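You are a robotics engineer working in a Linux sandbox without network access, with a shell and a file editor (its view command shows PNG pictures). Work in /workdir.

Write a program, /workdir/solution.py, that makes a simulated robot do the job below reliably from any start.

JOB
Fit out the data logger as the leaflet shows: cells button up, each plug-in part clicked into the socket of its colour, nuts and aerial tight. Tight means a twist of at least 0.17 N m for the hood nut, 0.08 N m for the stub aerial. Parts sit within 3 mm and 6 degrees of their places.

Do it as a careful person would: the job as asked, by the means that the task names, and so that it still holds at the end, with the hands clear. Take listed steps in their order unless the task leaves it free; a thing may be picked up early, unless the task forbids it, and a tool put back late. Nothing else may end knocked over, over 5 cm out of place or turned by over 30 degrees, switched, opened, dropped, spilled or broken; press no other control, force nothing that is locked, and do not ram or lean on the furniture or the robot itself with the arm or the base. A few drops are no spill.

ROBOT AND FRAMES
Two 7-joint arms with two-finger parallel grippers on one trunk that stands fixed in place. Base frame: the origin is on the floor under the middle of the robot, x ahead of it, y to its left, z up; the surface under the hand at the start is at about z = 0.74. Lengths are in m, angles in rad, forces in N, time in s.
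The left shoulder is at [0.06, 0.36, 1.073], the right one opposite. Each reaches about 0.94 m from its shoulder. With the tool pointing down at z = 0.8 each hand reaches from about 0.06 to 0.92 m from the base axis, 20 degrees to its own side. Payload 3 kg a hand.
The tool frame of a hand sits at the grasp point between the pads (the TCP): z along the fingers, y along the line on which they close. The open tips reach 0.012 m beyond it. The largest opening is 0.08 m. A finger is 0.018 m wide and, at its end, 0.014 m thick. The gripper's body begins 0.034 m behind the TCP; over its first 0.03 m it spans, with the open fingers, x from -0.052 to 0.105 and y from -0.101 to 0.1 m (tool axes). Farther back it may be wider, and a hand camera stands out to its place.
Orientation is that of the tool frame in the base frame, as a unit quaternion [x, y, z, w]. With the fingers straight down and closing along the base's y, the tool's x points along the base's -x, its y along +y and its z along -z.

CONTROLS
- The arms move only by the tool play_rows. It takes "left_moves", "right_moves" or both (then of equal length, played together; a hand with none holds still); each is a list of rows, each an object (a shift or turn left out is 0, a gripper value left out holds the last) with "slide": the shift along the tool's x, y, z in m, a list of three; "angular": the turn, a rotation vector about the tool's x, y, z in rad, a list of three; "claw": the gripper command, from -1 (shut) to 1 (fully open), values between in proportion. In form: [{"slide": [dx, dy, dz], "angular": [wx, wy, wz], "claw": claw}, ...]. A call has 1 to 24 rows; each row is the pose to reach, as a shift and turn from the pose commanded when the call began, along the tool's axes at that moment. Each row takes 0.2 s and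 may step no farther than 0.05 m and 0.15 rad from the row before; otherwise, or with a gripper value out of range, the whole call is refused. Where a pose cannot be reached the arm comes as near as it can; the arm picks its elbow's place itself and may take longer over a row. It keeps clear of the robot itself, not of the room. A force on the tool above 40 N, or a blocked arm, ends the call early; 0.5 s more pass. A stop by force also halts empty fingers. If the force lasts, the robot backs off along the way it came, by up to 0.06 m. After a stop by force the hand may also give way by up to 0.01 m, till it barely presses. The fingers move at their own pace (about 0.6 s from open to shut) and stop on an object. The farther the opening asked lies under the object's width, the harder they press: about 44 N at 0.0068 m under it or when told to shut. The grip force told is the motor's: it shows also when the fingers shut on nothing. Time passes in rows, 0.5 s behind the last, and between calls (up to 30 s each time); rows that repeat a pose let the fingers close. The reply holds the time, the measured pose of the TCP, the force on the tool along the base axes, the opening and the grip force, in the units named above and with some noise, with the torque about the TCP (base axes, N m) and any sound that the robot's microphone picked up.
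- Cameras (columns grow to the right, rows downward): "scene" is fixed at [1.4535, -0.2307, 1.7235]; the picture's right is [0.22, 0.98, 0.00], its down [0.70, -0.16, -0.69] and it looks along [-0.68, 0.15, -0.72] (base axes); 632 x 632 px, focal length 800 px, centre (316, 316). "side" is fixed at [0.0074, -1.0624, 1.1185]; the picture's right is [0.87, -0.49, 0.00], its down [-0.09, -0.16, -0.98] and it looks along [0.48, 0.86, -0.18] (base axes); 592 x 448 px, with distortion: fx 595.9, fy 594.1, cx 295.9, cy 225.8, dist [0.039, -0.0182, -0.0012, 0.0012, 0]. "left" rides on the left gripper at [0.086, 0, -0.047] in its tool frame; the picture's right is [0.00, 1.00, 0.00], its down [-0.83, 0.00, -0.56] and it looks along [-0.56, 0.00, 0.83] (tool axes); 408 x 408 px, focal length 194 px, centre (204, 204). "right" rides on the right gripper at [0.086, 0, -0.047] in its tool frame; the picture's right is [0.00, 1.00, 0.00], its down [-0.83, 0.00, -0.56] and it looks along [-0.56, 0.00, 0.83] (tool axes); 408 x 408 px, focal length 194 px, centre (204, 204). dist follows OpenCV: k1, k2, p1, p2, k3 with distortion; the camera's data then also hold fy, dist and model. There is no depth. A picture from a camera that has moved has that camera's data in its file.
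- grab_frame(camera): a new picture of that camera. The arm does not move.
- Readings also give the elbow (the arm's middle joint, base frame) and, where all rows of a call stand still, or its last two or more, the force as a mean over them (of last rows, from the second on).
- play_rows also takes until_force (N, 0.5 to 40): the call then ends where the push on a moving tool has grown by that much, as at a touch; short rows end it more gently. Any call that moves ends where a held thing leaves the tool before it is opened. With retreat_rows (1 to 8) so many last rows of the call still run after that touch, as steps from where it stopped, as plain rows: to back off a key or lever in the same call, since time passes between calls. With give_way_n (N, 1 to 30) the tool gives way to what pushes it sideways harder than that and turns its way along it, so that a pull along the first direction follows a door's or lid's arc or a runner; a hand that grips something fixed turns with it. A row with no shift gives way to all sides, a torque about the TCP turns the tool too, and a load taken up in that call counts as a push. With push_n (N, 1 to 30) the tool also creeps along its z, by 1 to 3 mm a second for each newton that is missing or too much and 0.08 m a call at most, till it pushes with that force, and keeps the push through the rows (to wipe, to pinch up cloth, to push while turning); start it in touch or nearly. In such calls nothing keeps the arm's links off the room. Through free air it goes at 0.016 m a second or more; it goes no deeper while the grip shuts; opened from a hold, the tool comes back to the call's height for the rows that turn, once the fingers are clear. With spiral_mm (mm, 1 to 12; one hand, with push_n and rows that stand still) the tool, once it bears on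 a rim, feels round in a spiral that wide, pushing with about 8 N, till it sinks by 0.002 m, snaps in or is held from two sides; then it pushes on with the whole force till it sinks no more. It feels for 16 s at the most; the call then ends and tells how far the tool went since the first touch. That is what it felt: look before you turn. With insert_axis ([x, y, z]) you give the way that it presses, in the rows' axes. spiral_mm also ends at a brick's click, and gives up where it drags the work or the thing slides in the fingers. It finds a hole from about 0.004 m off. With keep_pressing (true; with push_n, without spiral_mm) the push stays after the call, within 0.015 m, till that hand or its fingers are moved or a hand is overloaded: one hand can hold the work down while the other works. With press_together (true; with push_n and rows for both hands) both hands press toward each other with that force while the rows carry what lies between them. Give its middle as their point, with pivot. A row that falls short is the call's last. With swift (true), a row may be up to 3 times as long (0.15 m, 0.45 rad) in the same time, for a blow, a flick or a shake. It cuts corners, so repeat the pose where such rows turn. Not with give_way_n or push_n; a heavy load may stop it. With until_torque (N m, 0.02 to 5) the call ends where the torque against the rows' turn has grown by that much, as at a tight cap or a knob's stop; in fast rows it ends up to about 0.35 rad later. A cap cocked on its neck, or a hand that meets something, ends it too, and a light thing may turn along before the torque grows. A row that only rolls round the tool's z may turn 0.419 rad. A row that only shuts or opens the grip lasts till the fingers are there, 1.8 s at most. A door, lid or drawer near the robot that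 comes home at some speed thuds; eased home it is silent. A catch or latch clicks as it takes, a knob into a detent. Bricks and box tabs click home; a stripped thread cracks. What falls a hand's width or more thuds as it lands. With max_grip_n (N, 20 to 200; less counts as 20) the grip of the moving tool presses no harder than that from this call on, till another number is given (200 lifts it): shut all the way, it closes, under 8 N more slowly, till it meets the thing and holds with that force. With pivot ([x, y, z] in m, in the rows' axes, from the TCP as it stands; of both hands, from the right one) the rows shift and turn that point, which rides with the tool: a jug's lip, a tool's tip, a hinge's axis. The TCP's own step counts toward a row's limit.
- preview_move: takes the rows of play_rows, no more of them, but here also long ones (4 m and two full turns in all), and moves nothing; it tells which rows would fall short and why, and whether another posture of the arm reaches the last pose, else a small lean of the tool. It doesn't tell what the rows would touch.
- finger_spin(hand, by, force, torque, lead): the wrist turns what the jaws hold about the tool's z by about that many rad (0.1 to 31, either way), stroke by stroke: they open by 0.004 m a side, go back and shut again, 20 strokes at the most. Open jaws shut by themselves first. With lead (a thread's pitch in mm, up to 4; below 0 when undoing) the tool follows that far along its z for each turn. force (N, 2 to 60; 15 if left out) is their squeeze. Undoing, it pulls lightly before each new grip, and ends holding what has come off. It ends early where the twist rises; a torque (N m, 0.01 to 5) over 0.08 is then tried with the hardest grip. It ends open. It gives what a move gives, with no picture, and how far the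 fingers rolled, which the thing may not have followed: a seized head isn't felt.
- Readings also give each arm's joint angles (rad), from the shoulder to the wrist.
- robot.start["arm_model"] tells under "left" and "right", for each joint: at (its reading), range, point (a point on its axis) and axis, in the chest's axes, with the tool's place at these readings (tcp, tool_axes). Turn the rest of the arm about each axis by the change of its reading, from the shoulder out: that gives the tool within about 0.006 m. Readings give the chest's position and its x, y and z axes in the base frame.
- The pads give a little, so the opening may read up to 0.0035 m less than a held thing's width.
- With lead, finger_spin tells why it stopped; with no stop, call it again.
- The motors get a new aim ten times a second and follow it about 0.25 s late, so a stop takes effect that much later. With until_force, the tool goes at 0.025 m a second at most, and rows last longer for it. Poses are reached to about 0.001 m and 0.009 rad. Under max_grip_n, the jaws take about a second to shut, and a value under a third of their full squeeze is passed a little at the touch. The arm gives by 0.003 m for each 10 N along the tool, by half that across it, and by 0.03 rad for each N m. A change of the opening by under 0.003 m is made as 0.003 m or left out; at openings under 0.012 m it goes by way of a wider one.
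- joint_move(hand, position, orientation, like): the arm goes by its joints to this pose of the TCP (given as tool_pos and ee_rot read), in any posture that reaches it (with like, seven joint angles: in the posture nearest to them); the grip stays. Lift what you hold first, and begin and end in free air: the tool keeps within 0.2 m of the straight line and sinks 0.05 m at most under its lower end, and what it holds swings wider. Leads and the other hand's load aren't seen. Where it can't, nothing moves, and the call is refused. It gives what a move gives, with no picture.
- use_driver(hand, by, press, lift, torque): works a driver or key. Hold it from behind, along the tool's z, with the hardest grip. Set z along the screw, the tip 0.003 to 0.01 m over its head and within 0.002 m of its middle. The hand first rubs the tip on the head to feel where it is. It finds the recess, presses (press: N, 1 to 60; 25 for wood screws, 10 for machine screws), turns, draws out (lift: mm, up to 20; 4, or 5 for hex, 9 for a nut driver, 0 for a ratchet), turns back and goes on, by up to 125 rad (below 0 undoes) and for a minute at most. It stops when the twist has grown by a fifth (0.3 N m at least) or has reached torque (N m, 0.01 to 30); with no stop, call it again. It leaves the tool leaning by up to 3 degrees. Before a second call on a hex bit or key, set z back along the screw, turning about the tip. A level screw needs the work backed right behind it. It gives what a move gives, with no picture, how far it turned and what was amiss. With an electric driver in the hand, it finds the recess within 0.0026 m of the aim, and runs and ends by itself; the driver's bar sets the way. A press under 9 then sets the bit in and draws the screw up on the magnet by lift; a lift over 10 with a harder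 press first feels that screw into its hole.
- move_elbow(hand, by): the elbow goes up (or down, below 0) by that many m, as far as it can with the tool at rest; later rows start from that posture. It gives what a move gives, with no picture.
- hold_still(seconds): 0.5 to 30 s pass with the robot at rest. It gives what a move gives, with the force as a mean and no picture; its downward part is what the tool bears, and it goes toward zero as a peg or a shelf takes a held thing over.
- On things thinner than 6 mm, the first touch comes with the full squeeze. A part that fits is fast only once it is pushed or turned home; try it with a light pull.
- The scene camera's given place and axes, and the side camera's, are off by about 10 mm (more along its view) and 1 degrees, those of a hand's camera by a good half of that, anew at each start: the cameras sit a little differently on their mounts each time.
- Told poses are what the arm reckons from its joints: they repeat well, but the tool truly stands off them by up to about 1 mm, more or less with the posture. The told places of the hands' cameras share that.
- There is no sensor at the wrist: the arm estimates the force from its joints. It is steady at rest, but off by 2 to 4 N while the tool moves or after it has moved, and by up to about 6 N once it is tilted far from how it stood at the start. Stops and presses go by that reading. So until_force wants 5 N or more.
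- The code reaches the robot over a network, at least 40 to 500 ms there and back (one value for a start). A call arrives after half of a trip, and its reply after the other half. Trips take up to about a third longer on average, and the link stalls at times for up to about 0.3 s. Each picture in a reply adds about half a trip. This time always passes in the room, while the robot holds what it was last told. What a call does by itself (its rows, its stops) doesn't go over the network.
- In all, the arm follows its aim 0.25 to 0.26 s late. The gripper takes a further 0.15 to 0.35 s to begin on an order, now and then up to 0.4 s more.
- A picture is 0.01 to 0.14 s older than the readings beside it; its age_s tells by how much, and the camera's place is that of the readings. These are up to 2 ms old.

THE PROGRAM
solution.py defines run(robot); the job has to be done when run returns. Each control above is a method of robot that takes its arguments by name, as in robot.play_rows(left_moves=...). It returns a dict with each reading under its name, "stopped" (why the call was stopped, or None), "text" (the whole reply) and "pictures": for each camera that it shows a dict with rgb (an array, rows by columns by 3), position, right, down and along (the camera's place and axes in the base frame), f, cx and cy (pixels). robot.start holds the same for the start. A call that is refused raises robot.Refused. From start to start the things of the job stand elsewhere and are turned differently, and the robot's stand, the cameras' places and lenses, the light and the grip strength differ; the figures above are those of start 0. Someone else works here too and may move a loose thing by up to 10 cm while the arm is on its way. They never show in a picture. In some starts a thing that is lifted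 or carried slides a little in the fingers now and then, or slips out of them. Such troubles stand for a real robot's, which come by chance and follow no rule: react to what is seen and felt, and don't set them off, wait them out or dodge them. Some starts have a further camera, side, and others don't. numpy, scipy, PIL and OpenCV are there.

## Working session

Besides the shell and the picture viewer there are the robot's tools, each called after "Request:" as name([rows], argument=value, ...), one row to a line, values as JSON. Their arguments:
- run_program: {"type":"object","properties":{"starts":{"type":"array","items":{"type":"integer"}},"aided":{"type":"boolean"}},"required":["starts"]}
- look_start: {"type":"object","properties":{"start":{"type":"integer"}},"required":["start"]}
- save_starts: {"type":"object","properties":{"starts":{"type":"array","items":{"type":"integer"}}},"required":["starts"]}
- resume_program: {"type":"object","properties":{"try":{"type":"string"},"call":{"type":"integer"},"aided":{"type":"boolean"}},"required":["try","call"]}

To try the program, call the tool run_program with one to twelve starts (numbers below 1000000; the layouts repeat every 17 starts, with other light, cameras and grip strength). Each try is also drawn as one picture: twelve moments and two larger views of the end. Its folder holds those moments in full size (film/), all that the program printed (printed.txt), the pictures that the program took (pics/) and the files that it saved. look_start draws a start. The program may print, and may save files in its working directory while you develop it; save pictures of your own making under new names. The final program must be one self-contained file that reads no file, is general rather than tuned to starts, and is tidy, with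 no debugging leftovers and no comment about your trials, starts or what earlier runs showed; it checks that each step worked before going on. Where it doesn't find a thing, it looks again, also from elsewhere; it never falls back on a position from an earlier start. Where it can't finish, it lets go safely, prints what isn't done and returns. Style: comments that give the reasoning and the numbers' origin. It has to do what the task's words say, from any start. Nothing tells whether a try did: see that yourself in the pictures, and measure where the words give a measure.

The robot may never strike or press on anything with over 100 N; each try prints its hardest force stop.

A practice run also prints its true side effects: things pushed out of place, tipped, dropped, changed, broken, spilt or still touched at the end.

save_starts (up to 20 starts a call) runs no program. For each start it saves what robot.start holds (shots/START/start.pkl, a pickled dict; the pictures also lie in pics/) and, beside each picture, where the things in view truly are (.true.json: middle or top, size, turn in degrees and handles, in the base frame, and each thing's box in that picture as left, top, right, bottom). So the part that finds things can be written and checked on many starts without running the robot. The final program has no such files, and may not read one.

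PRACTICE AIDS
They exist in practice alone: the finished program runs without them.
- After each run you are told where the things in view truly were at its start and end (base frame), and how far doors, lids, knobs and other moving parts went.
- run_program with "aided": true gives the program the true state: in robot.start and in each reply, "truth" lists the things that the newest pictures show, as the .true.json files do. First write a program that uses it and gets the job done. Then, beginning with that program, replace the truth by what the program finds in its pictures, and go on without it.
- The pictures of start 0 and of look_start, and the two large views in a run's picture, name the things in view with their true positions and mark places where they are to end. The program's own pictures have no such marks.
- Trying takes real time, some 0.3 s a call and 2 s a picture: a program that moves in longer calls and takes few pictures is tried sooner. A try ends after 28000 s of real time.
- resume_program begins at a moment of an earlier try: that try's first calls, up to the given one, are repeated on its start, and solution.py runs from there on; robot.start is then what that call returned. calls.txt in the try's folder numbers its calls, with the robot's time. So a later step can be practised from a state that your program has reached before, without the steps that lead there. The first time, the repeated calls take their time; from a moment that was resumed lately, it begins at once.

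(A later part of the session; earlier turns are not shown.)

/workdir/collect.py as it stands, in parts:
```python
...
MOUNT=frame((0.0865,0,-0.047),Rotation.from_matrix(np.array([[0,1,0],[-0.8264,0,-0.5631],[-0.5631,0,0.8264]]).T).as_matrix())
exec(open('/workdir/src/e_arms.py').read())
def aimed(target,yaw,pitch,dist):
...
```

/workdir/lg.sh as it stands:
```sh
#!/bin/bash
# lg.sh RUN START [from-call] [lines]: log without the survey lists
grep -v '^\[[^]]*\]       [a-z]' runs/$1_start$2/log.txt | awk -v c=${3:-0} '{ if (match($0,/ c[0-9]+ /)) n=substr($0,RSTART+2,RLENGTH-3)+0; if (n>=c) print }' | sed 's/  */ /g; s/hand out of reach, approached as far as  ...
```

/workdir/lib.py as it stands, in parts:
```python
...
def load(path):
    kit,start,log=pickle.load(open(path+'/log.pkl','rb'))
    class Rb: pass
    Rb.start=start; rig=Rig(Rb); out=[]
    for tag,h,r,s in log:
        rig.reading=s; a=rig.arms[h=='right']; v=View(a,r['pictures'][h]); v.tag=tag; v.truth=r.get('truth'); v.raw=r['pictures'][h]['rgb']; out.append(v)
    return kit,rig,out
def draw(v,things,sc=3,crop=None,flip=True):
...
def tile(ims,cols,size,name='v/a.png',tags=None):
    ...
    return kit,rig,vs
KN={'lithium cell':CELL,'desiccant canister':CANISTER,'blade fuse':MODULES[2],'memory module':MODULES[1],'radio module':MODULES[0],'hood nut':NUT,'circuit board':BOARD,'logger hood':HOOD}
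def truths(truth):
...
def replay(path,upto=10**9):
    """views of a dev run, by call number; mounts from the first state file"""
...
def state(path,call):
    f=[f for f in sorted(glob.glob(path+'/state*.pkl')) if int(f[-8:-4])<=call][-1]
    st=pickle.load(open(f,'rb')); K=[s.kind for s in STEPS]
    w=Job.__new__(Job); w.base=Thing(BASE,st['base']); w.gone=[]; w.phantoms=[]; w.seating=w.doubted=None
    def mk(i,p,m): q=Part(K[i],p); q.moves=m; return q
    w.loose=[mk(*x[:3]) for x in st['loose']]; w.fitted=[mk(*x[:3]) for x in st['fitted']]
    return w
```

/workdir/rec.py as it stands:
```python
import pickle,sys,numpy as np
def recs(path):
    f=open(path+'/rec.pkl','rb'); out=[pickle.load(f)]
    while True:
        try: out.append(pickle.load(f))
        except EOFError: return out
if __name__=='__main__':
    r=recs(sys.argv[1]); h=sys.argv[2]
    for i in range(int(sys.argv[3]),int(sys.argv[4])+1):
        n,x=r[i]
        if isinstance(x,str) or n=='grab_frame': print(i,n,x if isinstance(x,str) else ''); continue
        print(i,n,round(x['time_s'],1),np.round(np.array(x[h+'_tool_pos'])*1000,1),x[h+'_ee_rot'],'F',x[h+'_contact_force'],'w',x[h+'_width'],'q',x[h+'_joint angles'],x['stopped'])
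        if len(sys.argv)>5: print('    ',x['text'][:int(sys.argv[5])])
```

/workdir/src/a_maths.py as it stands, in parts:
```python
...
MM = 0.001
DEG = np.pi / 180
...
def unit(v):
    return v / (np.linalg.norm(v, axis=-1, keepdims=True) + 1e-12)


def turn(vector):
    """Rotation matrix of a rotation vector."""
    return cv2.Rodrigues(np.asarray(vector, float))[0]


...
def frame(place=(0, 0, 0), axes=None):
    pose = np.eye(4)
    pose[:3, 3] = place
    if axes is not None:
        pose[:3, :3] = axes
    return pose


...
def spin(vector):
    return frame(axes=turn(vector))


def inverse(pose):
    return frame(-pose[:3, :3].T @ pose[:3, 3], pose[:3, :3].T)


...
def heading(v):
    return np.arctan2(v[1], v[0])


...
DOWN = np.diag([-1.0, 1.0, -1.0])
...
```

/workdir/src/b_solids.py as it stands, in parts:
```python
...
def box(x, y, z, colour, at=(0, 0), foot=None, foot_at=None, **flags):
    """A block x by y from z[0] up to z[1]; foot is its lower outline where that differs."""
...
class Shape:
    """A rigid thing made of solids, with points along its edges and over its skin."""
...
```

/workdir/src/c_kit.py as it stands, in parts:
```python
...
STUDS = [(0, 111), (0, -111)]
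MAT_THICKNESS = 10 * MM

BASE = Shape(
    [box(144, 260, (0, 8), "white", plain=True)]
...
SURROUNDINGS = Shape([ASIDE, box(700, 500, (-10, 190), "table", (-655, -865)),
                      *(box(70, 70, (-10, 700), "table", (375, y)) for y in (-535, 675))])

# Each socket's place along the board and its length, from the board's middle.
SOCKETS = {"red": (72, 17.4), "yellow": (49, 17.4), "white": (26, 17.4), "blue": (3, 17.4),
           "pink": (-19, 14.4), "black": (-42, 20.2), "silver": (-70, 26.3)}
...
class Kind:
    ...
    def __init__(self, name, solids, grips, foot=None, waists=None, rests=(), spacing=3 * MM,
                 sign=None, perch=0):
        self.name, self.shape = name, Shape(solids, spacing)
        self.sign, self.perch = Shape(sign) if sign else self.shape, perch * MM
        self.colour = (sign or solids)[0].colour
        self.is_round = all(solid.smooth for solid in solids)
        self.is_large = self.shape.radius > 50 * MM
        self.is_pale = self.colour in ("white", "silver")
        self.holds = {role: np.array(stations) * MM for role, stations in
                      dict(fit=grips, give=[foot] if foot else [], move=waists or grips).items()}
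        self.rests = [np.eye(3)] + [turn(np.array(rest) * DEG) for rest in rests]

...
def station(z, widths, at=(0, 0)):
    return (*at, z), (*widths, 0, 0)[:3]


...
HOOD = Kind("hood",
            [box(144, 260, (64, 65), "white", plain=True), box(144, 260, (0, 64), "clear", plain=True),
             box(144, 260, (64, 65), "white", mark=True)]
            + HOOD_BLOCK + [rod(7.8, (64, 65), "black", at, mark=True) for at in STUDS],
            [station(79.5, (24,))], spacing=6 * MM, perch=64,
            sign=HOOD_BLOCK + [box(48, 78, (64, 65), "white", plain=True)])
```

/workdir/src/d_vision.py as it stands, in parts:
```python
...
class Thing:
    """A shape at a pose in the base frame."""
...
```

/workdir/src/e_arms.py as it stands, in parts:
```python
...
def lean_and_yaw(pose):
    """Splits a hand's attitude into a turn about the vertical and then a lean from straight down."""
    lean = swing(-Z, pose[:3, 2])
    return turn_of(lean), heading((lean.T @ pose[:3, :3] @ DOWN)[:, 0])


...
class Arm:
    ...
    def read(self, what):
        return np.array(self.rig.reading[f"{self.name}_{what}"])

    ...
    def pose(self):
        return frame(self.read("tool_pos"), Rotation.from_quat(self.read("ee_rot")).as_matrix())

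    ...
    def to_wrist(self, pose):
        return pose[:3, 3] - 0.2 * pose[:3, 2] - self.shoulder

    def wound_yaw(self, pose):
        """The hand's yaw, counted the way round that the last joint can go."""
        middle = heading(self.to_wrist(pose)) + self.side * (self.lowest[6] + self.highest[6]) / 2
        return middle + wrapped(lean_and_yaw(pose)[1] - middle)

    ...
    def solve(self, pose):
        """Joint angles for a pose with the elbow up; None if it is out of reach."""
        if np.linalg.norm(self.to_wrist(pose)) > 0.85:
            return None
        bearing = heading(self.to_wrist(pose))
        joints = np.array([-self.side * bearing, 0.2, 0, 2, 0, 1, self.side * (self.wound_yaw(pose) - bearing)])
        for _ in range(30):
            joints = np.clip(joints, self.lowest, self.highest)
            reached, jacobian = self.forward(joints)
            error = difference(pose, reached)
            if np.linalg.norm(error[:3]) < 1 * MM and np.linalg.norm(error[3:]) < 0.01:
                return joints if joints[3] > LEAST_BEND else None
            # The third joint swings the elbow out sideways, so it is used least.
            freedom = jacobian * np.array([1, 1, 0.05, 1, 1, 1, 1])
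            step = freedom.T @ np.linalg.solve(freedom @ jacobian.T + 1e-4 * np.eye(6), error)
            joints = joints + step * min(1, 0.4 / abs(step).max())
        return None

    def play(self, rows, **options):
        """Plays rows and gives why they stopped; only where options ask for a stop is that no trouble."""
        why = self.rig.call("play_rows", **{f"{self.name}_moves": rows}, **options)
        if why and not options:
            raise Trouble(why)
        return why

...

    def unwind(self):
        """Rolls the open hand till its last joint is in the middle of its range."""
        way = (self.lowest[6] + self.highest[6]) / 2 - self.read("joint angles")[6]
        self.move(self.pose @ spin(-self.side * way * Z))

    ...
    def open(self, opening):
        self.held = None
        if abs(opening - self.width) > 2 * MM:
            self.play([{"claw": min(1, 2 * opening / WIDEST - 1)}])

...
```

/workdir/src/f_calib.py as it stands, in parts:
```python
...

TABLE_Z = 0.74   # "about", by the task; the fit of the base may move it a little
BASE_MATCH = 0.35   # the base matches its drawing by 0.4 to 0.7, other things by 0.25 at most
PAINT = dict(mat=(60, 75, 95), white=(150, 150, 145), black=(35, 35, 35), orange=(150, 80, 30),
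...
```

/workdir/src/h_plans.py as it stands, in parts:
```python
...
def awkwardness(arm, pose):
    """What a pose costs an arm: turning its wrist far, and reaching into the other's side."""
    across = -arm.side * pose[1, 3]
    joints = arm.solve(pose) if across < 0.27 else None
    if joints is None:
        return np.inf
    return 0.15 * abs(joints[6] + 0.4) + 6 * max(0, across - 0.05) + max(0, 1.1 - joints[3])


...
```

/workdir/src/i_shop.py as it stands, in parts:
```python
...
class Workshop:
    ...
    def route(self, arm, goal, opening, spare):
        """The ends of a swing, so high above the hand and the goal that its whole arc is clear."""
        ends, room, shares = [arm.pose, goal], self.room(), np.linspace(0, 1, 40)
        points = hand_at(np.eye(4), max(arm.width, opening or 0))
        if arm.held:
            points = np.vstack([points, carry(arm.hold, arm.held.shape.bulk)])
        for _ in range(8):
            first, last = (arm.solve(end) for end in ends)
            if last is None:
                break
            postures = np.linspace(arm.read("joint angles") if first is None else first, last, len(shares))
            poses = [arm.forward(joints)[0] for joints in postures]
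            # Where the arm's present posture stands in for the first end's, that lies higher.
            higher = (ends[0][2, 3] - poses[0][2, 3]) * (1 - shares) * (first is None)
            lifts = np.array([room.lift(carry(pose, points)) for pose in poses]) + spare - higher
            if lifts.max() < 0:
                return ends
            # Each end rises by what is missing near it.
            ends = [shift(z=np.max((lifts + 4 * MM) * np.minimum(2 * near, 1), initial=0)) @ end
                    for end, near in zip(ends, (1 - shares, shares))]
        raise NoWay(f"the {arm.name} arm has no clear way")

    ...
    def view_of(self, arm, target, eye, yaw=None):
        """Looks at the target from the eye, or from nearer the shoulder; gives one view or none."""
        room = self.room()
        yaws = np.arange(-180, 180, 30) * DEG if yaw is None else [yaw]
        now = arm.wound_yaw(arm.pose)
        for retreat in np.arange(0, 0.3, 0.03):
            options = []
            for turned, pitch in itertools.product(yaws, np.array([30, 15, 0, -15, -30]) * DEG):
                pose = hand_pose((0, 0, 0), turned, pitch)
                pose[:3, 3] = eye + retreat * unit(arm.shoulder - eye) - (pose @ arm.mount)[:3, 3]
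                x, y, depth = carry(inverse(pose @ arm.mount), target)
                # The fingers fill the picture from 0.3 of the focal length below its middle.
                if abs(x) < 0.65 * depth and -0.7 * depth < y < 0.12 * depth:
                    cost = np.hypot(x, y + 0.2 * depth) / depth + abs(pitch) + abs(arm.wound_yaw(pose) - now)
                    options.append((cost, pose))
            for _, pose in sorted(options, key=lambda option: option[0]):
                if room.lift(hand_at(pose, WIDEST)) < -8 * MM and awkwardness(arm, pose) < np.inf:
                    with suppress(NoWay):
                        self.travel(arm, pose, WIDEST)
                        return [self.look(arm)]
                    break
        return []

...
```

```bash
cd /workdir; W=200 ./lg.sh 016 7 160 24; python rec.py runs/016_start7 right 184 196 | cut -c1-200;  W=200 ./lg.sh 016 7 1030 40; python - <<'E'
from lib import *
for r in sorted(glob.glob('runs/016_start*')):
    R=[x for n,x in recs(r)[1:] if n!='grab_frame' and not isinstance(x,str)]
    z=np.array([[x[h+'_tool_pos'] for h in('left','right')] for x in R[3:]]).reshape(-1,3)
    print(r,z[z[:,2].argmax()],(z[:,2]>1.08).sum())
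E
```

```text
[ 234.2 c164 p40] inspect 3 cell [ 670.2 -459.3 752.9] q 0.47 ERR [ 0.2 -1.3 -0.1] tilt 90/90 moved 0.3
[ 234.2 c164 p40] pick cell right give cost 2.4/0.3 yaw -88 lean 0 w 26/35 at [ 669.9 -453.3 755.9]
[ 241.3 c168 p41] track cell moved [-0.3 -0.1 -0.7 0. 0. 0. ] q 0.53 ERR [-0.1 -1.4 -0.8] tilt 90/90
[ 265.1 c182 p43] track cell moved [ 1.2 0. 3.5 -0. 2.5 0.1] q 0.18 ERR [0.3 0.9 1.1] tilt 48/47
[ 265.1 c182 p43] track cell moved [ 0.8 0. 3.9 -0. 0.8 0.1] q 0.19 ERR [0.3 1.5 1.1] tilt 46/47
[ 273.4 c188 p43] handed over w 0.0245
[ 280.4 c191 p43] call joint_move {'hand': 'left'} -> stopped (left hand): the held thing left the tool; the commanded pose is now the measured one ['heard: thud'] [450.6 23.6 920.5] F [0.3, -1.4, 0.6
[ 282.0 c192 p43] TROUBLE in travel : the cell has left the fingers
[ 283.6 c193 p43] call play_rows {} -> None ['heard: thud, thud'] [450.7 24.7 921.4] F [0.4, -2.6, 0.3] w 0.0799
[ 292.1 c202 p46] found 0 of 1 in 3 views
[ 327.2 c233 p56] found 0 of 1 in 10 views
[ 391.4 c283 p72] found 0 of 1 in 22 views
[ 427.0 c315 p82] REFUSED joint_move it found no way there; nothing moved
[ 427.0 c315 p82] args {'hand': 'right', 'position': [0.09360848722191532, -0.4260411357300007, 1.1567427484883708], 'like': [-2.5276995818257526, -1.5688329760123043, -0.03216224300136533, 2.78783271
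[ 431.1 c317 p82] REFUSED joint_move it found no way there; nothing moved
[ 431.1 c317 p82] args {'hand': 'right', 'position': [0.09360848722191532, -0.4260411357300007, 1.1567427484883708], 'like': [-2.5276995818257526, -1.5688329760123043, -0.03216224300136533, 2.78783271
[ 433.6 c319 p82] REFUSED joint_move it found no way there; nothing moved
[ 433.6 c319 p82] args {'hand': 'right', 'position': [0.09360848722191532, -0.4260411357300007, 1.1567427484883708], 'like': [-2.5276995818257526, -1.5688329760123043, -0.03216224300136533, 2.78783271
[ 433.6 c320 p82] REFUSED joint_move it found no way there; nothing moved
[ 433.6 c320 p82] args {'hand': 'right', 'position': [0.09360848722191532, -0.4260411357300007, 1.1567427484883708], 'like': [-2.5276995818257526, -1.5688329760123043, -0.03216224300136533, 2.78783271
[ 433.6 c321 p82] REFUSED joint_move it found no way there; nothing moved
[ 433.6 c321 p82] args {'hand': 'right', 'position': [0.09360848722191532, -0.4260411357300007, 1.1567427484883708], 'like': [-2.5276995818257526, -1.5688329760123043, -0.03216224300136533, 2.78783271
[ 433.6 c321 p82] TROUBLE in travel : every move of the right arm was refused
[ 446.1 c331 p85] found 0 of 1 in 19 views
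184 play_rows 268.5 [4.200e+02 4.000e-01 8.703e+02] [-0.653, 0.654, 0.27, 0.27] F [-1.1, 1.5, -2.3] w 0.0242 q [0.62, 0.213, 0.094, 2.442, 1.705, 0.553, -2.428] None
185 play_rows 269.7 [4.199e+02 3.000e-01 8.703e+02] [-0.653, 0.654, 0.27, 0.27] F [-1.7, 1.4, -2.4] w 0.0242 q [0.62, 0.213, 0.096, 2.443, 1.703, 0.553, -2.428] None
186 play_rows 270.6 [4.200e+02 3.000e-01 8.703e+02] [-0.653, 0.654, 0.27, 0.27] F [-0.9, 1.4, -1.8] w 0.0422 q [0.62, 0.213, 0.094, 2.442, 1.703, 0.553, -2.428] None
187 play_rows 272.0 [4.199e+02 4.000e-01 8.702e+02] [-0.653, 0.654, 0.27, 0.27] F [-1.0, 1.2, -2.2] w 0.0422 q [0.62, 0.213, 0.096, 2.442, 1.703, 0.553, -2.428] None
188 play_rows 273.4 [419.6 -99.5 870.7] [0.654, -0.653, -0.27, -0.271] F [-2.1, 1.1, -1.3] w 0.0422 q [0.494, 0.093, -0.003, 2.613, 1.578, 0.674, -2.503] None
189 play_rows 274.9 [419.4 -99.5 870.2] [0.654, -0.653, -0.27, -0.271] F [-1.8, 1.1, -1.1] w 0.0799 q [0.494, 0.094, -0.003, 2.613, 1.578, 0.674, -2.505] None
190 joint_move 278.6 [ 339.8 -470.  1000.5] [0.002, 1.0, 0.0, -0.001] F [0.4, 0.5, 0.7] w 0.0799 q [-0.375, -0.721, 0.002, 2.915, 0.002, 0.949, -0.372] None
191 joint_move 280.4 [ 340.1 -470.4  999.8] [0.001, 1.0, 0.001, -0.002] F [0.8, -0.7, -1.7] w 0.0799 q [-0.375, -0.719, 0.002, 2.915, 0.002, 0.949, -0.374] stopped (left hand): the held thing left the
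192 hold_still 282.0 [ 340.3 -469.8 1000.6] [0.001, 1.0, 0.0, -0.001] F [0.3, 0.5, -0.6] w 0.0799 q [-0.375, -0.721, 0.002, 2.915, 0.002, 0.949, -0.374] None
193 play_rows 283.6 [ 340.1 -470.  1000.6] [0.001, 1.0, 0.0, -0.001] F [0.2, 0.5, -0.6] w 0.0799 q [-0.377, -0.721, 0.002, 2.915, 0.002, 0.949, -0.374] None
194 joint_move 285.3 [ 340.1 -469.8 1000.6] [0.001, 1.0, 0.001, -0.001] F [-0.6, -0.2, -0.1] w 0.0799 q [-0.375, -0.721, 0.002, 2.915, 0.002, 0.951, -0.374] None
195 hold_still 286.3 [ 340.1 -470.  1000.6] [0.001, 1.0, 0.0, -0.001] F [-0.5, -0.3, -0.2] w 0.0799 q [-0.377, -0.721, 0.002, 2.915, 0.002, 0.949, -0.374] None
196 grab_frame 
[1796.0 c1034 p205] inspect 3 aerial [ 631.4 -182.1 839.7] q 0.28 moved 6.4
[1796.0 c1034 p205] pick aerial right give cost 2.6/0.8 yaw 170 lean 15 w 16/24 at [ 639.2 -183.5 841.4]
[1806.0 c1038 p206] track aerial moved [-1.8 2. 0.5 0. -0. -1.8] q 0.53 
[1825.0 c1052 p208] track aerial moved [ 1.5 -0.2 -6.8 -0. -10.6 0.6] q 0.44 
[1828.3 c1054 p208] TROUBLE in hand_over : the aerial has slid too far to be handed over
[1835.0 c1059 p209] track aerial moved [ 0.3 0.1 0.1 0. 0.8 -0.1] q 0.58 
[1835.0 c1059 p209] track aerial moved [ 0.4 0.1 -0.3 0. -0. -0.1] q 0.56 
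[1839.7 c1063 p209] parked aerial [419.6 59.4 853.4] q 0.56
[1839.7 c1063 p209] STEP aerial cpu 138
[1855.1 c1074 p212] inspect 3 aerial [420.1 59.7 772.6] q 0.42 moved 80.8
[1855.1 c1074 p212] pick aerial left fit cost 0.1/0.0 yaw -58 lean 0 w 13/22 at [420.1 59.7 791.6]
[1860.9 c1078 p213] track aerial moved [ 0. -0.1 0.1 -0. -0. -0.7] q 0.45 
[1872.5 c1087 p214] track aerial moved [ 2.5 -0.1 -0. -0. -5.7 -0. ] q 0.47 
[1875.5 c1089 p214] call play_rows {'until_force': 8} -> stopped in row 2 (left hand): the force on the tool changed by as much as was asked; the commanded pose now lies on the row's line, as far alon
[1875.5 c1089 p214] inserted True [ 0.2 -0.1 4.6]
[1953.5 c1090 p214] call finger_spin {'hand': 'left', 'by': 31, 'force': 28, 'torque': 0.12, 'lead': 1.0} -> the twist at the wrist rose to the torque asked for ['fingers rolled: 17.75'] [610.5 -60.4 
[1969.4 c1092 p214] call finger_spin {'hand': 'left', 'by': 1, 'force': 45, 'torque': 0.12, 'lead': 1.0} -> the twist at the wrist rose to the torque asked for ['fingers rolled: 0.035'] [610.7 -60.4 8
[1972.5 c1096 p215] track aerial moved [-0.3 -0.2 -0.9 -2.5 0.6 -0. ] q 0.45 
[1972.5 c1096 p215] FITTED aerial
[1977.1 c1098 p215] END cpu 140
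runs/016_start1 [ 0.08 -0.37  1.17] 4
runs/016_start10 [0.72 0.01 1.08] 0
runs/016_start11 [0.54 0.14 1.16] 9
runs/016_start12 [ 0.72 -0.03  1.01] 0
runs/016_start4 [0.48 0.13 1.08] 0
runs/016_start6 [0.63 0.16 1.14] 16
runs/016_start7 [ 0.09 -0.48  1.21] 1
runs/016_start8 [ 0.34 -0.47  1.  ] 0
```

```bash
cd /workdir && for r in runs/01[2-6]_start*; do grep -H -E "left the fingers|held thing left|TEST DROP|twisted" $r/log.txt | sed 's/  */ /g; s/runs.//; s/.log.txt//; s/stopped.*measured one//' | cut -c1-170; done
```

```text
015_start13:[ 199.5 c115 p29] call joint_move {'hand': 'right'} ->  [] [724.7 -17.5 835.8] F [0.9, 0.6, 1.6] w 0.0
015_start13:[ 199.5 c115 p29] TROUBLE in travel : the cell left the fingers
015_start13:[ 641.6 c408 p93] call joint_move {'hand': 'left'} ->  ['heard: thud'] [519.5 4.5 878.7] F [-0.6, -0.5, 0.5] w 0.0
015_start13:[ 641.6 c408 p93] TROUBLE in travel : the blue plug left the fingers
015_start13:[1446.5 c928 p181] call joint_move {'hand': 'left'} ->  ['heard: thud'] [698.9 212.2 932.1] F [0.6, 1.8, 1.1] w 0.0
015_start13:[1446.5 c928 p181] TROUBLE in travel : the hood left the fingers
015_start5:[ 279.8 c139 p35] call play_rows {} ->  [] [782.7 -39. 821.4] F [0.2, -0.5, -0.1] w 0.0
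015_start5:[ 279.8 c139 p35] TROUBLE in pick : the cell left the fingers
015_start5:[ 675.7 c358 p78] call joint_move {'hand': 'right'} ->  [] [411.5 40. 785.1] F [-0.9, -1.1, 1.3] w 0.0
015_start5:[ 675.7 c358 p78] TROUBLE in travel : the blue plug left the fingers
016_start1:[ 188.0 c113 p29] TEST DROP cell [665.1 88.7 855.9]
016_start1:[ 193.3 c116 p29] TROUBLE in travel : the cell has left the fingers
016_start1:[ 293.6 c171 p43] call joint_move {'hand': 'left'} ->  ['heard: thud'] [419.9 0.4 894.3] F [-1.4, -0.6, -0.3] w 0.0
016_start1:[ 295.3 c172 p43] TROUBLE in travel : the cell has left the fingers
016_start1:[ 820.8 c502 p104] TEST DROP blue plug [547.3 88.2 835.6]
016_start1:[ 825.4 c505 p104] TROUBLE in travel : the blue plug has left the fingers
016_start10:[ 564.3 c351 p73] TEST DROP circuit board [688.1 107.2 865. ]
016_start10:[ 568.6 c354 p73] TROUBLE in travel : the circuit board has left the fingers
016_start10:[1127.5 c724 p137] TEST DROP memory module [588.6 41.8 862.8]
016_start10:[1132.0 c727 p137] TROUBLE in travel : the memory module has left the fingers
016_start11:[ 457.8 c264 p56] TEST DROP desiccant canister [663.8 -21.4 824.9]
016_start11:[ 463.5 c267 p56] TROUBLE in travel : the desiccant canister has left the fingers
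016_start11:[1361.3 c783 p146] TEST DROP radio module [555.6 21.9 832.1]
016_start11:[1366.2 c786 p146] TROUBLE in travel : the radio module has left the fingers
016_start11:[1740.2 c997 p182] TEST DROP hood [622.7 117.7 937.7]
016_start11:[1745.5 c1000 p182] TROUBLE in travel : the hood has left the fingers
016_start4:[ 525.4 c364 p77] TROUBLE in travel : the white plug has twisted in the fingers
016_start6:[ 810.9 c546 p128] TEST DROP white plug [578. 14.4 859.6]
016_start6:[ 815.0 c549 p128] TROUBLE in travel : the white plug has left the fingers
016_start6:[1376.7 c918 p187] TEST DROP hood [693.5 122.1 932.1]
016_start6:[1381.1 c921 p187] TROUBLE in travel : the hood has left the fingers
016_start7:[ 280.4 c191 p43] call joint_move {'hand': 'left'} ->  ['heard: thud'] [450.6 23.6 920.5] F [0.3, -1.4, 0.6] w 0.0
016_start7:[ 282.0 c192 p43] TROUBLE in travel : the cell has left the fingers
016_start7:[1759.8 c1005 p196] call joint_move {'hand': 'right'} ->  [] [ 617.2 -160.9 882.6] F [1.5, -0.2, -0.7] w 0.0
016_start7:[1761.6 c1006 p196] TROUBLE in travel : the aerial has left the fingersgrep: runs/013_start2/log.txt: No such file or directory
```

```bash
cd /workdir && cat > t20.py <<'E'
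from lib import *
rig,vs=replay('runs/016_start4',745)
w=state('runs/016_start4',705)
h=[p for p in w.loose if p.kind is HOOD][0]; print(h.pose[:3,:3]/DEG,h.place)
for k in (711,720,730):
    v=vs[k]; print(k,np.degrees(lean_and_yaw(v.tool)[0]),np.degrees(lean_and_yaw(v.tool)[1]),v.tool[:3,3]*1000,[t for t in v.truth if t['name']=='logger hood'])
v=vs[720]
hold=inverse(frame((0,0,0.0795),turn(-90*DEG*Z)@DOWN))
ims=[draw(vs[711],[h],sc=2)]
for s in (0,3,-3):
    ims.append(draw(v,[Thing(HOOD.shape,v.tool@spin(s*DEG*Y)@hold)],sc=2))
tile(ims,2,800)
E
python t20.py
```

```text
[[  2.41 -57.21   1.98]
 [ 57.12   2.54   3.73]
 [ -3.81   1.82  57.14]] [0.7  0.39 0.75]
711 [ 0.07 -0.18  0.  ] -2.6219441096956677 [705.5 400.8 870.3] [{'name': 'logger hood', 'centre': [0.705, 0.399, 0.796], 'size': [0.26, 0.144, 0.094], 'yaw': -3.0, 'tilt': 4, 'foot_top_z': [0.74, 0.852]}]
720 [-1.81 -0.26  0.  ] -89.9948718360416 [610.1  90.5 871.3] [{'name': 'logger hood', 'centre': [0.609, 0.09, 0.837], 'size': [0.26, 0.144, 0.094], 'yaw': -90.0, 'tilt': 3, 'foot_top_z': [0.785, 0.888]}]
730 [-1.89 -0.3   0.  ] -89.51628684980052 [611.4  91.  898.9] [{'name': 'logger hood', 'centre': [0.612, 0.089, 0.817], 'size': [0.26, 0.144, 0.094], 'yaw': -89.0, 'tilt': 3, 'foot_top_z': [0.764, 0.87]}]
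```

View /workdir/v/a.png

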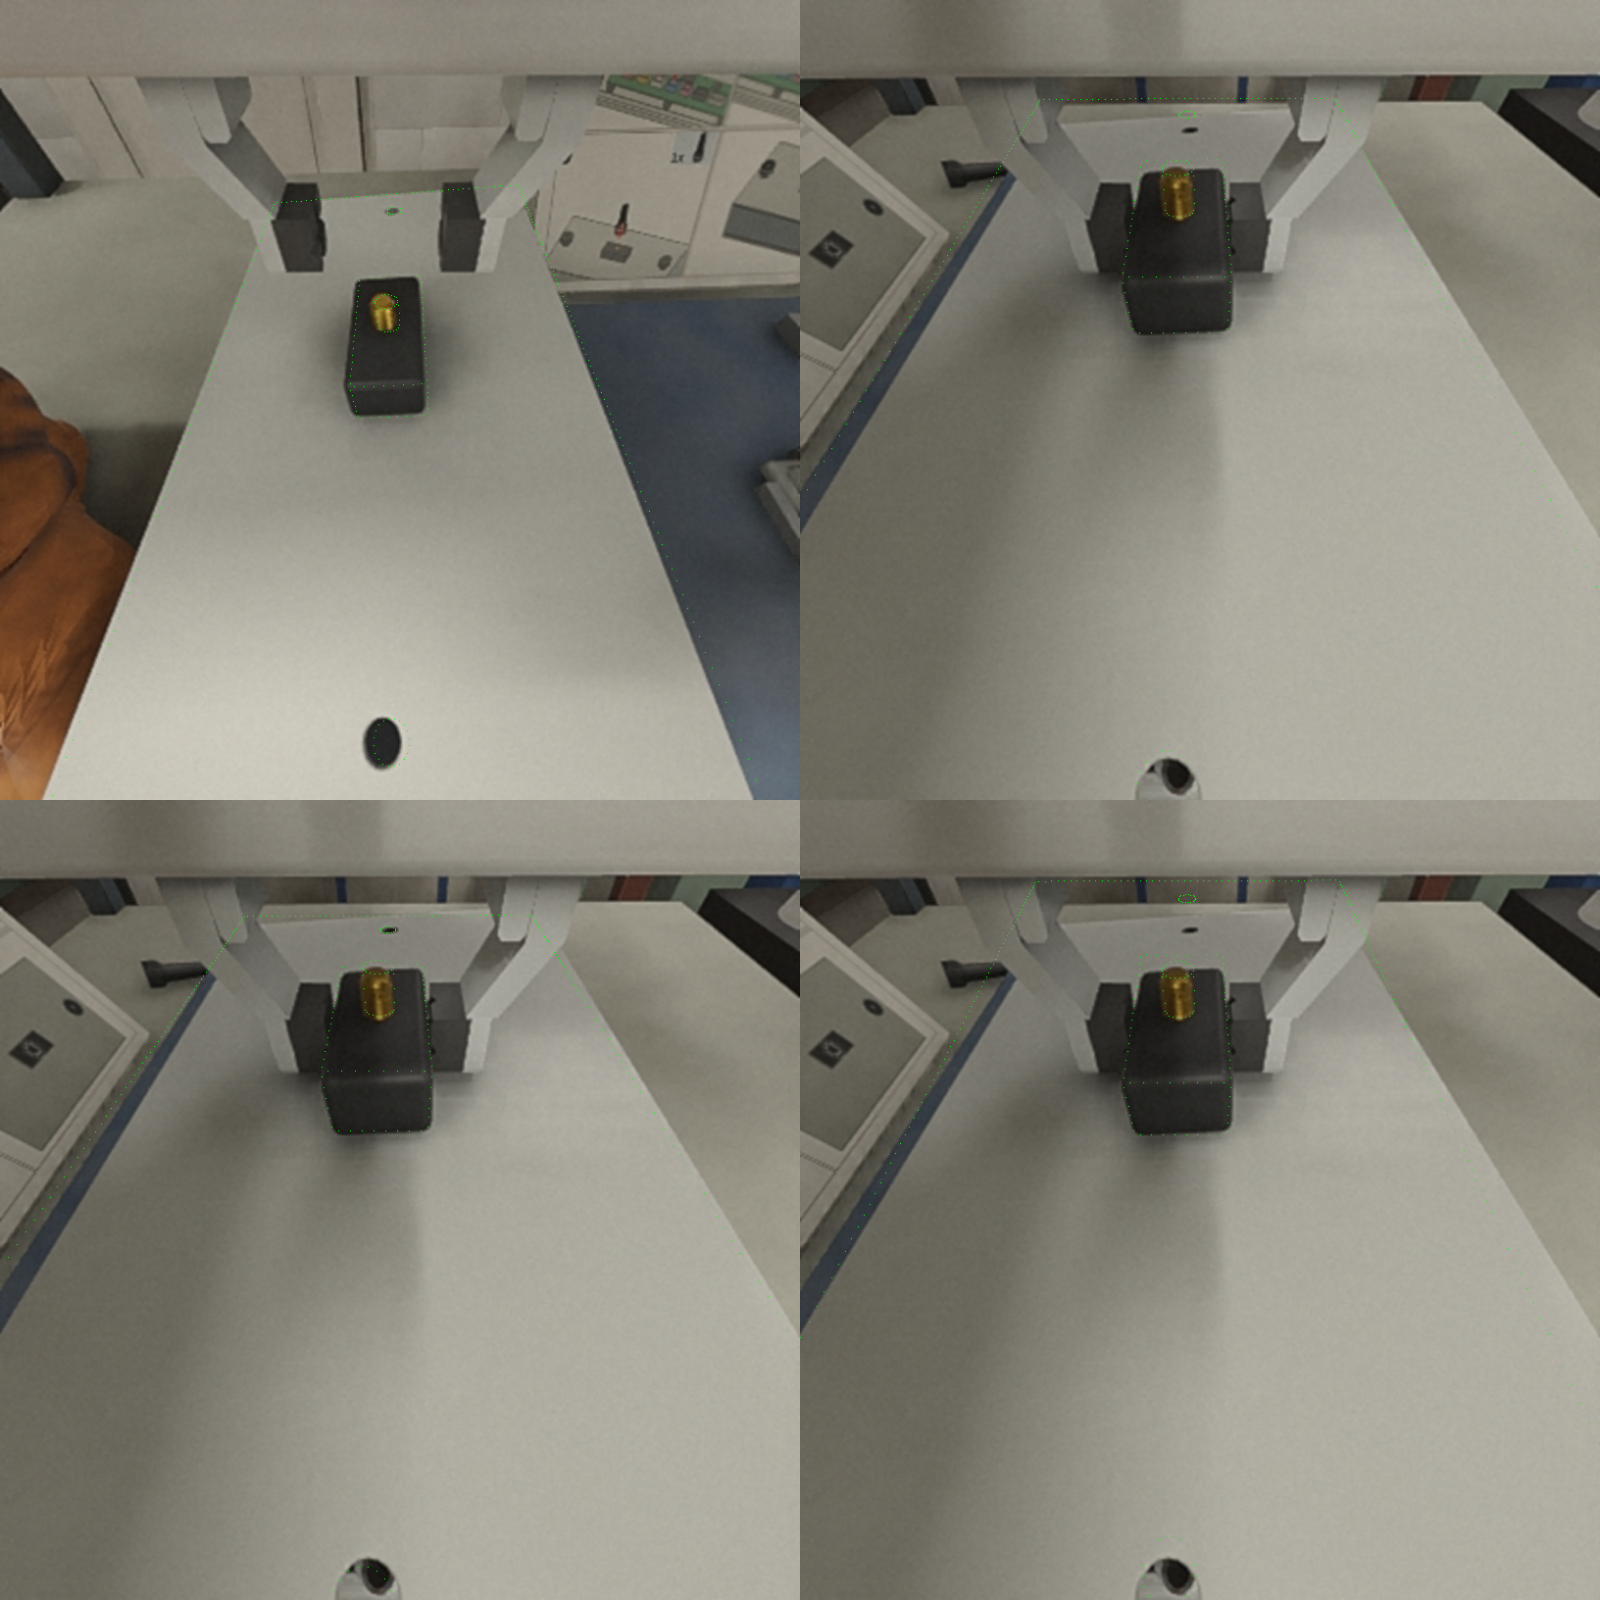

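```bash
cd /workdir && W=250 ./lg.sh 016 4 345 36; python rec.py runs/016_start4 right 356 372 | cut -c1-220; grep -n "40 N" runs/016_start4/log.txt | cut -c1-300; echo; W=200 ./lg.sh 016 11 95 16
```

```text
[ 502.9 c351 p76] inspect 3 white plug [ 589.7 -120.2 763.4] q 0.34 ERR [-0.3 -0.2 0.4] tilt 0/0 moved 0.4
[ 502.9 c351 p76] pick white plug right move cost 5.7/1.5 yaw 0 lean 15 w 16/25 at [ 589. -120.2 770.5]
[ 511.1 c357 p77] track white plug moved [0.5 0.3 0. 0. 0. 0.4] q 0.58 ERR [0.2 0.1 0.4] tilt 0/0
[ 516.5 c361 p77] TROUBLE in pick : the right arm fell short
[ 525.4 c364 p77] TROUBLE in travel : the white plug has twisted in the fingers
[ 527.3 c367 p78] track white plug moved [-1.5 -0.1 5.8 -0.1 2.3 -0. ] q 0.11 ERR [-1.4 -2.4 -2. ] tilt 2/1
[ 527.3 c367 p78] track white plug moved [-1.9 -0.1 5.9 -0. 0. -0. ] q 0.10 ERR [-1.6 -2.7 -2. ] tilt 0/1
[ 531.4 c371 p78] parked white plug [420.1 60.4 751.3] q 0.10 ERR [ 0.1 0.4 -28.7] tilt 0/1
[ 531.4 c371 p78] STEP white plug cpu 75
[ 546.2 c382 p81] inspect 3 white plug [421. 63.6 752. ] q 0.26 ERR [-1. 0.6 -1. ] tilt 0/0 moved 3.4
[ 546.2 c382 p81] pick white plug left fit cost 0.5/0.0 yaw -30 lean 0 w 12/21 at [421. 63.6 762.9]
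[ 551.9 c386 p82] track white plug moved [ 0.1 0.3 -0. -0. -0. -1. ] q 0.35 ERR [-1. 0.9 -1. ] tilt 0/0
[ 563.1 c395 p83] track white plug moved [-0.6 0. 0.2 -0. 1.6 -0. ] q 0.44 ERR [-0.9 0.4 -0.7] tilt 2/0
[ 563.1 c395 p83] track white plug moved [-0.9 0. 0.3 -0.1 0. -0. ] q 0.44 ERR [-0.9 0.1 -0.8] tilt 0/0
[ 565.9 c397 p83] call play_rows {'until_force': 8} -> stopped in row 2 (left hand): the force on the tool changed by as much as was asked; the commanded pose now lies on the row's line, as far along as the tool got [] [570.9 118.4 802.9] F [-2.4, 1.
[ 570.4 c398 p83] call play_rows {'until_force': 32} -> None ['heard: snap'] [571.1 118.1 796.1] F [-12.9, 4.2, 25.7] w 0.0112
[ 571.2 c399 p83] push: before [-0.5 -0.2 6.6] after [-0.3 -0.1 -0. ] click
[ 571.2 c399 p83] inserted True [-0.9 -0.3 -0. ]
[ 573.8 c401 p83] FITTED white plug
[ 573.8 c401 p83] STEP yellow plug cpu 77
[ 587.4 c412 p86] inspect 3 yellow plug [ 568.8 -127.9 762.8] q 0.41 ERR [-0.2 0.1 0.8] tilt 180/180 moved 13.1
[ 587.4 c412 p86] pick yellow plug right give cost 2.1/0.3 yaw -13 lean 0 w 11/24 at [ 568.8 -127.9 780.4]
[ 595.5 c416 p87] track yellow plug moved [ 0.8 0. 0.1 -0. 0. -0.1] q 0.45 ERR [0.5 0.1 0.9] tilt 180/180
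[ 614.6 c430 p89] track yellow plug moved [ 0.3 -0. -1. -0. -2.4 0. ] q 0.21 ERR [ 0. -1.2 0. ] tilt 92/90
[ 614.6 c430 p89] track yellow plug moved [ 0.2 -0. -0.9 -0. -0.1 0. ] q 0.18 ERR [ 0. -1.1 -0.1] tilt 90/90
[ 623.6 c436 p89] handed over w 0.0112
[ 636.9 c443 p90] track yellow plug moved [ 0.2 0. 0.2 -0. 1. -0. ] q 0.42 ERR [ 0. 0.2 -1.1] tilt 1/1
[ 636.9 c443 p90] track yellow plug moved [ 0.1 0. 0.2 -0. 0.1 -0. ] q 0.42 ERR [ 0. 0.1 -1.1] tilt 0/1
[ 639.7 c445 p90] call play_rows {'until_force': 8} -> stopped in row 2 (left hand): the force on the tool changed by as much as was asked; the commanded pose now lies on the row's line, as far along as the tool got [] [571.5 140.2 801.2] F [0.5, 0.5
[ 643.9 c446 p90] call play_rows {'until_force': 32} -> None ['heard: snap'] [571.5 140.3 795.9] F [-7.7, 2.6, 24.5] w 0.0112
[ 644.7 c447 p90] push: before [ 0.1 -0.3 5.2] after [-0.1 -0.2 -0.1] click
[ 644.7 c447 p90] inserted True [ 0.1 -0.6 -0.1]
[ 646.6 c449 p90] FITTED yellow plug
[ 646.6 c449 p90] STEP red plug cpu 82
[ 660.2 c460 p93] inspect 3 red plug [ 500.7 -213.2 756.4] q 0.52 ERR [-0.3 -0.2 0.4] tilt 90/90 moved 8.6
[ 660.2 c460 p93] pick red plug right move cost 6.6/2.5 yaw -14 lean 0 w 25/34 at [ 500.7 -213.2 765.4]
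356 hold_still 511.1 [ 589.  -119.8  810.4] [-0.004, 0.991, 0.001, 0.131] F [-0.1, -0.8, 0.0] w 0.0248 q [0.454, 0.492, -0.056, 2.236, -0.421, 0.187, 0.803] None
357 grab_frame 
358 play_rows 512.5 [ 588.7 -120.3  792.7] [0.0, 0.992, 0.0, 0.127] F [-0.9, 0.0, -0.9] w 0.0248 q [0.463, 0.538, -0.066, 2.218, -0.421, 0.166, 0.817] None
359 play_rows 514.0 [ 589.  -120.1  769.8] [0.0, 0.991, 0.0, 0.131] F [-0.8, -1.7, -1.0] w 0.0248 q [0.496, 0.6, -0.105, 2.201, -0.435, 0.112, 0.845] None
360 play_rows 515.1 [ 589.1 -120.1  769.9] [0.0, 0.991, 0.0, 0.132] F [-0.8, -2.1, -1.0] w 0.0186 q [0.496, 0.6, -0.105, 2.201, -0.435, 0.112, 0.845] None
361 play_rows 516.5 [ 586.  -118.6  789.5] [0.0, 0.992, -0.003, 0.13] F [3.3, 9.1, -30.8] w 0.0186 q [0.49, 0.541, -0.089, 2.225, -0.428, 0.154, 0.834] None
362 play_rows 517.6 [ 585.5 -116.   818.2] [-0.002, 0.992, -0.002, 0.13] F [3.8, 16.0, -33.1] w 0.0186 q [0.468, 0.468, -0.058, 2.244, -0.41, 0.209, 0.806] None
363 joint_move 523.8 [420.5  60.9 817.6] [0.86, 0.495, -0.111, 0.066] F [-1.5, 0.2, -0.9] w 0.0152 q [0.897, 0.529, -0.023, 1.993, -0.045, 0.874, -3.278] None
364 hold_still 525.4 [420.5  60.9 817.5] [0.86, 0.495, -0.111, 0.066] F [-1.6, 0.3, -0.8] w 0.0152 q [0.895, 0.529, -0.023, 1.993, -0.044, 0.874, -3.278] None
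365 joint_move 526.3 [420.5  60.8 790.2] [0.86, 0.495, -0.111, 0.066] F [-1.2, -0.2, -0.4] w 0.0152 q [0.843, 0.586, 0.03, 1.983, -0.086, 0.829, -3.25] None
366 hold_still 527.3 [420.5  60.8 790.4] [0.86, 0.495, -0.111, 0.066] F [-1.2, -0.1, -0.3] w 0.0152 q [0.845, 0.585, 0.03, 1.983, -0.086, 0.829, -3.25] None
367 grab_frame 
368 joint_move 528.5 [422.6  63.3 777.7] [0.86, 0.495, -0.111, 0.066] F [-1.1, -0.6, -1.9] w 0.0152 q [0.843, 0.621, 0.031, 1.962, -0.089, 0.815, -3.246] None
369 play_rows 529.6 [422.3  63.9 763.6] [0.859, 0.495, -0.114, 0.064] F [-1.2, 0.4, 1.1] w 0.0152 q [0.836, 0.656, 0.037, 1.948, -0.089, 0.799, -3.248] None
370 play_rows 530.6 [422.3  64.  762.2] [0.859, 0.495, -0.114, 0.064] F [-1.4, 0.0, -1.6] w 0.0254 q [0.836, 0.658, 0.037, 1.946, -0.089, 0.798, -3.248] None
371 play_rows 531.4 [422.3  64.5 810.9] [0.859, 0.496, -0.113, 0.063] F [0.1, -0.5, -1.6] w 0.0254 q [0.82, 0.552, 0.056, 1.972, -0.093, 0.876, -3.248] None
372 play_rows 532.8 [422.1  64.4 810.5] [0.858, 0.496, -0.115, 0.064] F [-0.5, -0.6, -1.3] w 0.08 q [0.819, 0.555, 0.058, 1.97, -0.093, 0.88, -3.25] None
40:[ 199.1 c129 p33]    call play_rows {'until_force': 8} -> stopped in row 2 (right hand): the force on the tool passed its limit at 40 N (the readings are from after the stop); the commanded pose is now the measured one [] [646.1 130.5 806.3] F [-0.6, 0.8, 0.1] w 0.0248

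[ 193.8 c104 p28] inspect 3 cell [ 765.3 -130.3 775. ] q 0.49 ERR [ 0.3 -0.3 0. ] tilt 0/0 moved 1.2
[ 193.8 c104 p28] pick cell right fit cost 0.5/0.0 yaw 37 lean 0 w 26/35 at [ 765.3 -130.3 796. ]
[ 201.2 c108 p29] track cell moved [-0.6 0.1 0.2 0. -0. 0.3] q 0.49 ERR [-0.3 -0.2 0.2] tilt 0/0
[ 208.2 c112 p29] TROUBLE in pick : the fingers closed to 0 mm, not 26 mm
[ 208.2 c112 p29] STEP cell 2 cpu 45
[ 232.4 c128 p32] inspect 3 cell [ 768.6 -211.9 775.3] q 0.47 ERR [-0.4 0.1 0.3] tilt 0/0 moved 81.8
[ 232.4 c128 p32] pick cell right fit cost 0.5/0.0 yaw 31 lean 0 w 26/35 at [ 768.6 -211.8 796.3]
[ 242.2 c134 p33] track cell moved [-0.2 0. 0.1 0. -0. -0.9] q 0.49 ERR [-0.7 0.2 0.4] tilt 0/0
[ 255.8 c143 p34] track cell moved [-1.3 0.1 0.1 0.2 -0.4 0. ] q 0.57 ERR [-0.2 0.6 -0.2] tilt 0/0
[ 255.8 c143 p34] track cell moved [-1.2 0.1 0.1 0.2 -0.2 0. ] q 0.57 ERR [-0.2 0.5 -0.2] tilt 0/0
[ 260.0 c145 p34] call play_rows {'until_force': 8} -> stopped in row 2 (right hand): the force on the tool changed by as much as was asked; the commanded pose now lies on the row's line, as far along
[ 264.5 c147 p34] push: before [-0.2 -0. 0. ] after [2. 1.6 0.2] 
[ 264.5 c147 p34] inserted True [1.8 1.6 0.2]
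[ 268.3 c151 p35] track cell moved [ 0.1 -1. 1. -0.4 0.1 -0.1] q 0.50 ERR [-1. -1. 0.8] tilt 0/0
[ 268.3 c151 p35] FITTED cell 2
[ 268.3 c151 p35] STEP cell 3 cpu 49
```

```bash
cd /workdir && cp -r src bak/src_ctx6 && python - <<'E'
import re
def sub(f,a,b,n=1):
    s=open('src/'+f).read(); assert s.count(a)>=1,(f,a); assert n==0 or s.count(a)==n,(f,a,s.count(a)); open('src/'+f,'w').write(s.replace(a,b))
# ceiling
sub('c_kit.py','''                      *(box(70, 70, (-10, 700), "table", (375, y)) for y in (-535, 675))])
''','''                      *(box(70, 70, (-10, 700), "table", (375, y)) for y in (-535, 675))])
# The shelf hangs 0.68 m above the table, and the wrist reaches up to 0.29 m above the TCP.
HEADROOM = (0.68 - 0.29 - 0.03)
''')
sub('c_kit.py','HEADROOM = (0.68 - 0.29 - 0.03)','HIGHEST = TABLE_Z + 0.68 - 0.29 - 0.03')
sub('c_kit.py','MAT_THICKNESS = 10 * MM\n','MAT_THICKNESS = 10 * MM\nTABLE_Z = 0.74   # "about", by the task; the fit of the base may move it a little\n')
sub('f_calib.py','TABLE_Z = 0.74   # "about", by the task; the fit of the base may move it a little\n','')
sub('c_kit.py','[station(79.5, (24,))], spacing=6 * MM','[station(79.5, (25,))], spacing=6 * MM')
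sub('c_kit.py','''        self.colour = (sign or solids)[0].colour
''','''        self.colour, self.body = (sign or solids)[0].colour, Shape(solids[:1], spacing)
''')
sub('e_arms.py','''        if np.linalg.norm(self.to_wrist(pose)) > 0.85:
            return None
        bearing = heading(self.to_wrist(pose))
''','''        reach = self.to_wrist(pose)
        if np.linalg.norm(reach) > 0.85 or np.hypot(*reach[:2]) < 0.2:
            return None
        bearing = heading(reach)
''')
sub('e_arms.py','''    def unwind(self):''','''    def jiggle(self):
        """Circles and twists a wide part under a light push, so that it drops over a lip or a pin.

        The play there is about 1 mm, and the arm yields by nearly as much again.
        """
        rows = [dict(slide=[1.7 * MM * np.cos(angle), 1.7 * MM * np.sin(angle), 0],
                     angular=[0, 0, 1 * DEG * np.sin(1.5 * angle)]) for angle in np.arange(22) * 4 * np.pi / 22]
        self.play(rows + [{}, {}], push_n=10)

    def unwind(self):''')
sub('h_plans.py','''    joints = arm.solve(pose) if across < 0.27 else None''','''    joints = arm.solve(pose) if across < 0.27 and pose[2, 3] < HIGHEST - 20 * MM else None''')
sub('i_shop.py','''            if lifts.max() < 0:
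''','''            if max(pose[2, 3] for pose in poses + ends) > max(HIGHEST, arm.pose[2, 3] + 10 * MM):
                break
            if lifts.max() < 0:
''')
sub('i_shop.py','''        """Looks at the target from the eye, or from nearer the shoulder; gives one view or none."""''','''        """Looks at the target from the eye, or from an easier place; gives one view or none."""''')
sub('i_shop.py','''        now = arm.wound_yaw(arm.pose)
''','''        now = arm.wound_yaw(arm.pose)
        easier = arm.shoulder + 0.4 * unit((eye - arm.shoulder) * (1, 1, 0)) - 0.03 * Z - eye
''')
sub('i_shop.py','''        for retreat in np.arange(0, 0.3, 0.03):''','''        for retreat in np.arange(0, min(np.linalg.norm(easier), 0.3), 0.03):''')
sub('i_shop.py','eye + retreat * unit(arm.shoulder - eye)','eye + retreat * unit(easier)')
E
python - <<'E'
import pickle,glob,numpy as np
for f in sorted(glob.glob('/workdir/shots/*/start.pkl')):
    s=pickle.load(open(f,'rb')); print(f.split('/')[3],s['left_tool_pos'],s['right_tool_pos'],s['chest position'])
E
```

```text
0 [0.5073, 0.1313, 1.0692] [0.5816, -0.3752, 1.0762] [-0.0, 0.0, 1.073]
1 [0.5789, 0.1793, 0.9917] [0.5685, -0.2426, 1.0823] [-0.0, -0.0, 1.0729]
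10 [0.6296, 0.1484, 0.9882] [0.5231, -0.3377, 1.0201] [0.0001, 0.0, 1.0729]
11 [0.4858, 0.2237, 1.0672] [0.4495, -0.258, 1.0073] [-0.0001, 0.0001, 1.0729]
12 [0.6052, 0.1321, 1.0239] [0.4571, -0.2451, 1.0752] [-0.0002, -0.0, 1.0731]
13 [0.6386, 0.1465, 1.0825] [0.4185, -0.357, 1.0744] [-0.0001, -0.0, 1.0731]
14 [0.6532, 0.1672, 1.0353] [0.5301, -0.286, 1.0844] [-0.0001, 0.0, 1.0729]
15 [0.625, 0.2597, 1.087] [0.4968, -0.2413, 1.0614] [0.0001, -0.0001, 1.073]
16 [0.4059, 0.062, 1.0521] [0.4295, -0.3335, 1.0644] [0.0002, 0.0, 1.0729]
2 [0.6051, 0.2338, 1.0285] [0.4888, -0.2748, 0.9977] [0.0, -0.0001, 1.073]
3 [0.5052, 0.0936, 1.0557] [0.5244, -0.4428, 0.9958] [-0.0001, 0.0, 1.0731]
4 [0.5795, 0.2114, 1.0656] [0.5541, -0.346, 1.0639] [0.0, 0.0001, 1.073]
5 [0.5203, 0.1189, 1.0368] [0.4761, -0.2246, 1.0896] [0.0001, 0.0, 1.0729]
6 [0.5546, 0.096, 1.0008] [0.5253, -0.4021, 1.0865] [-0.0003, -0.0001, 1.073]
7 [0.663, 0.0156, 1.0001] [0.3763, -0.3676, 1.0107] [0.0, 0.0001, 1.0731]
8 [0.5959, 0.0415, 1.0885] [0.4202, -0.3528, 1.074] [-0.0001, 0.0, 1.0728]
9 [0.541, 0.1757, 1.0127] [0.6032, -0.3514, 1.0196] [0.0, -0.0002, 1.0732]
```

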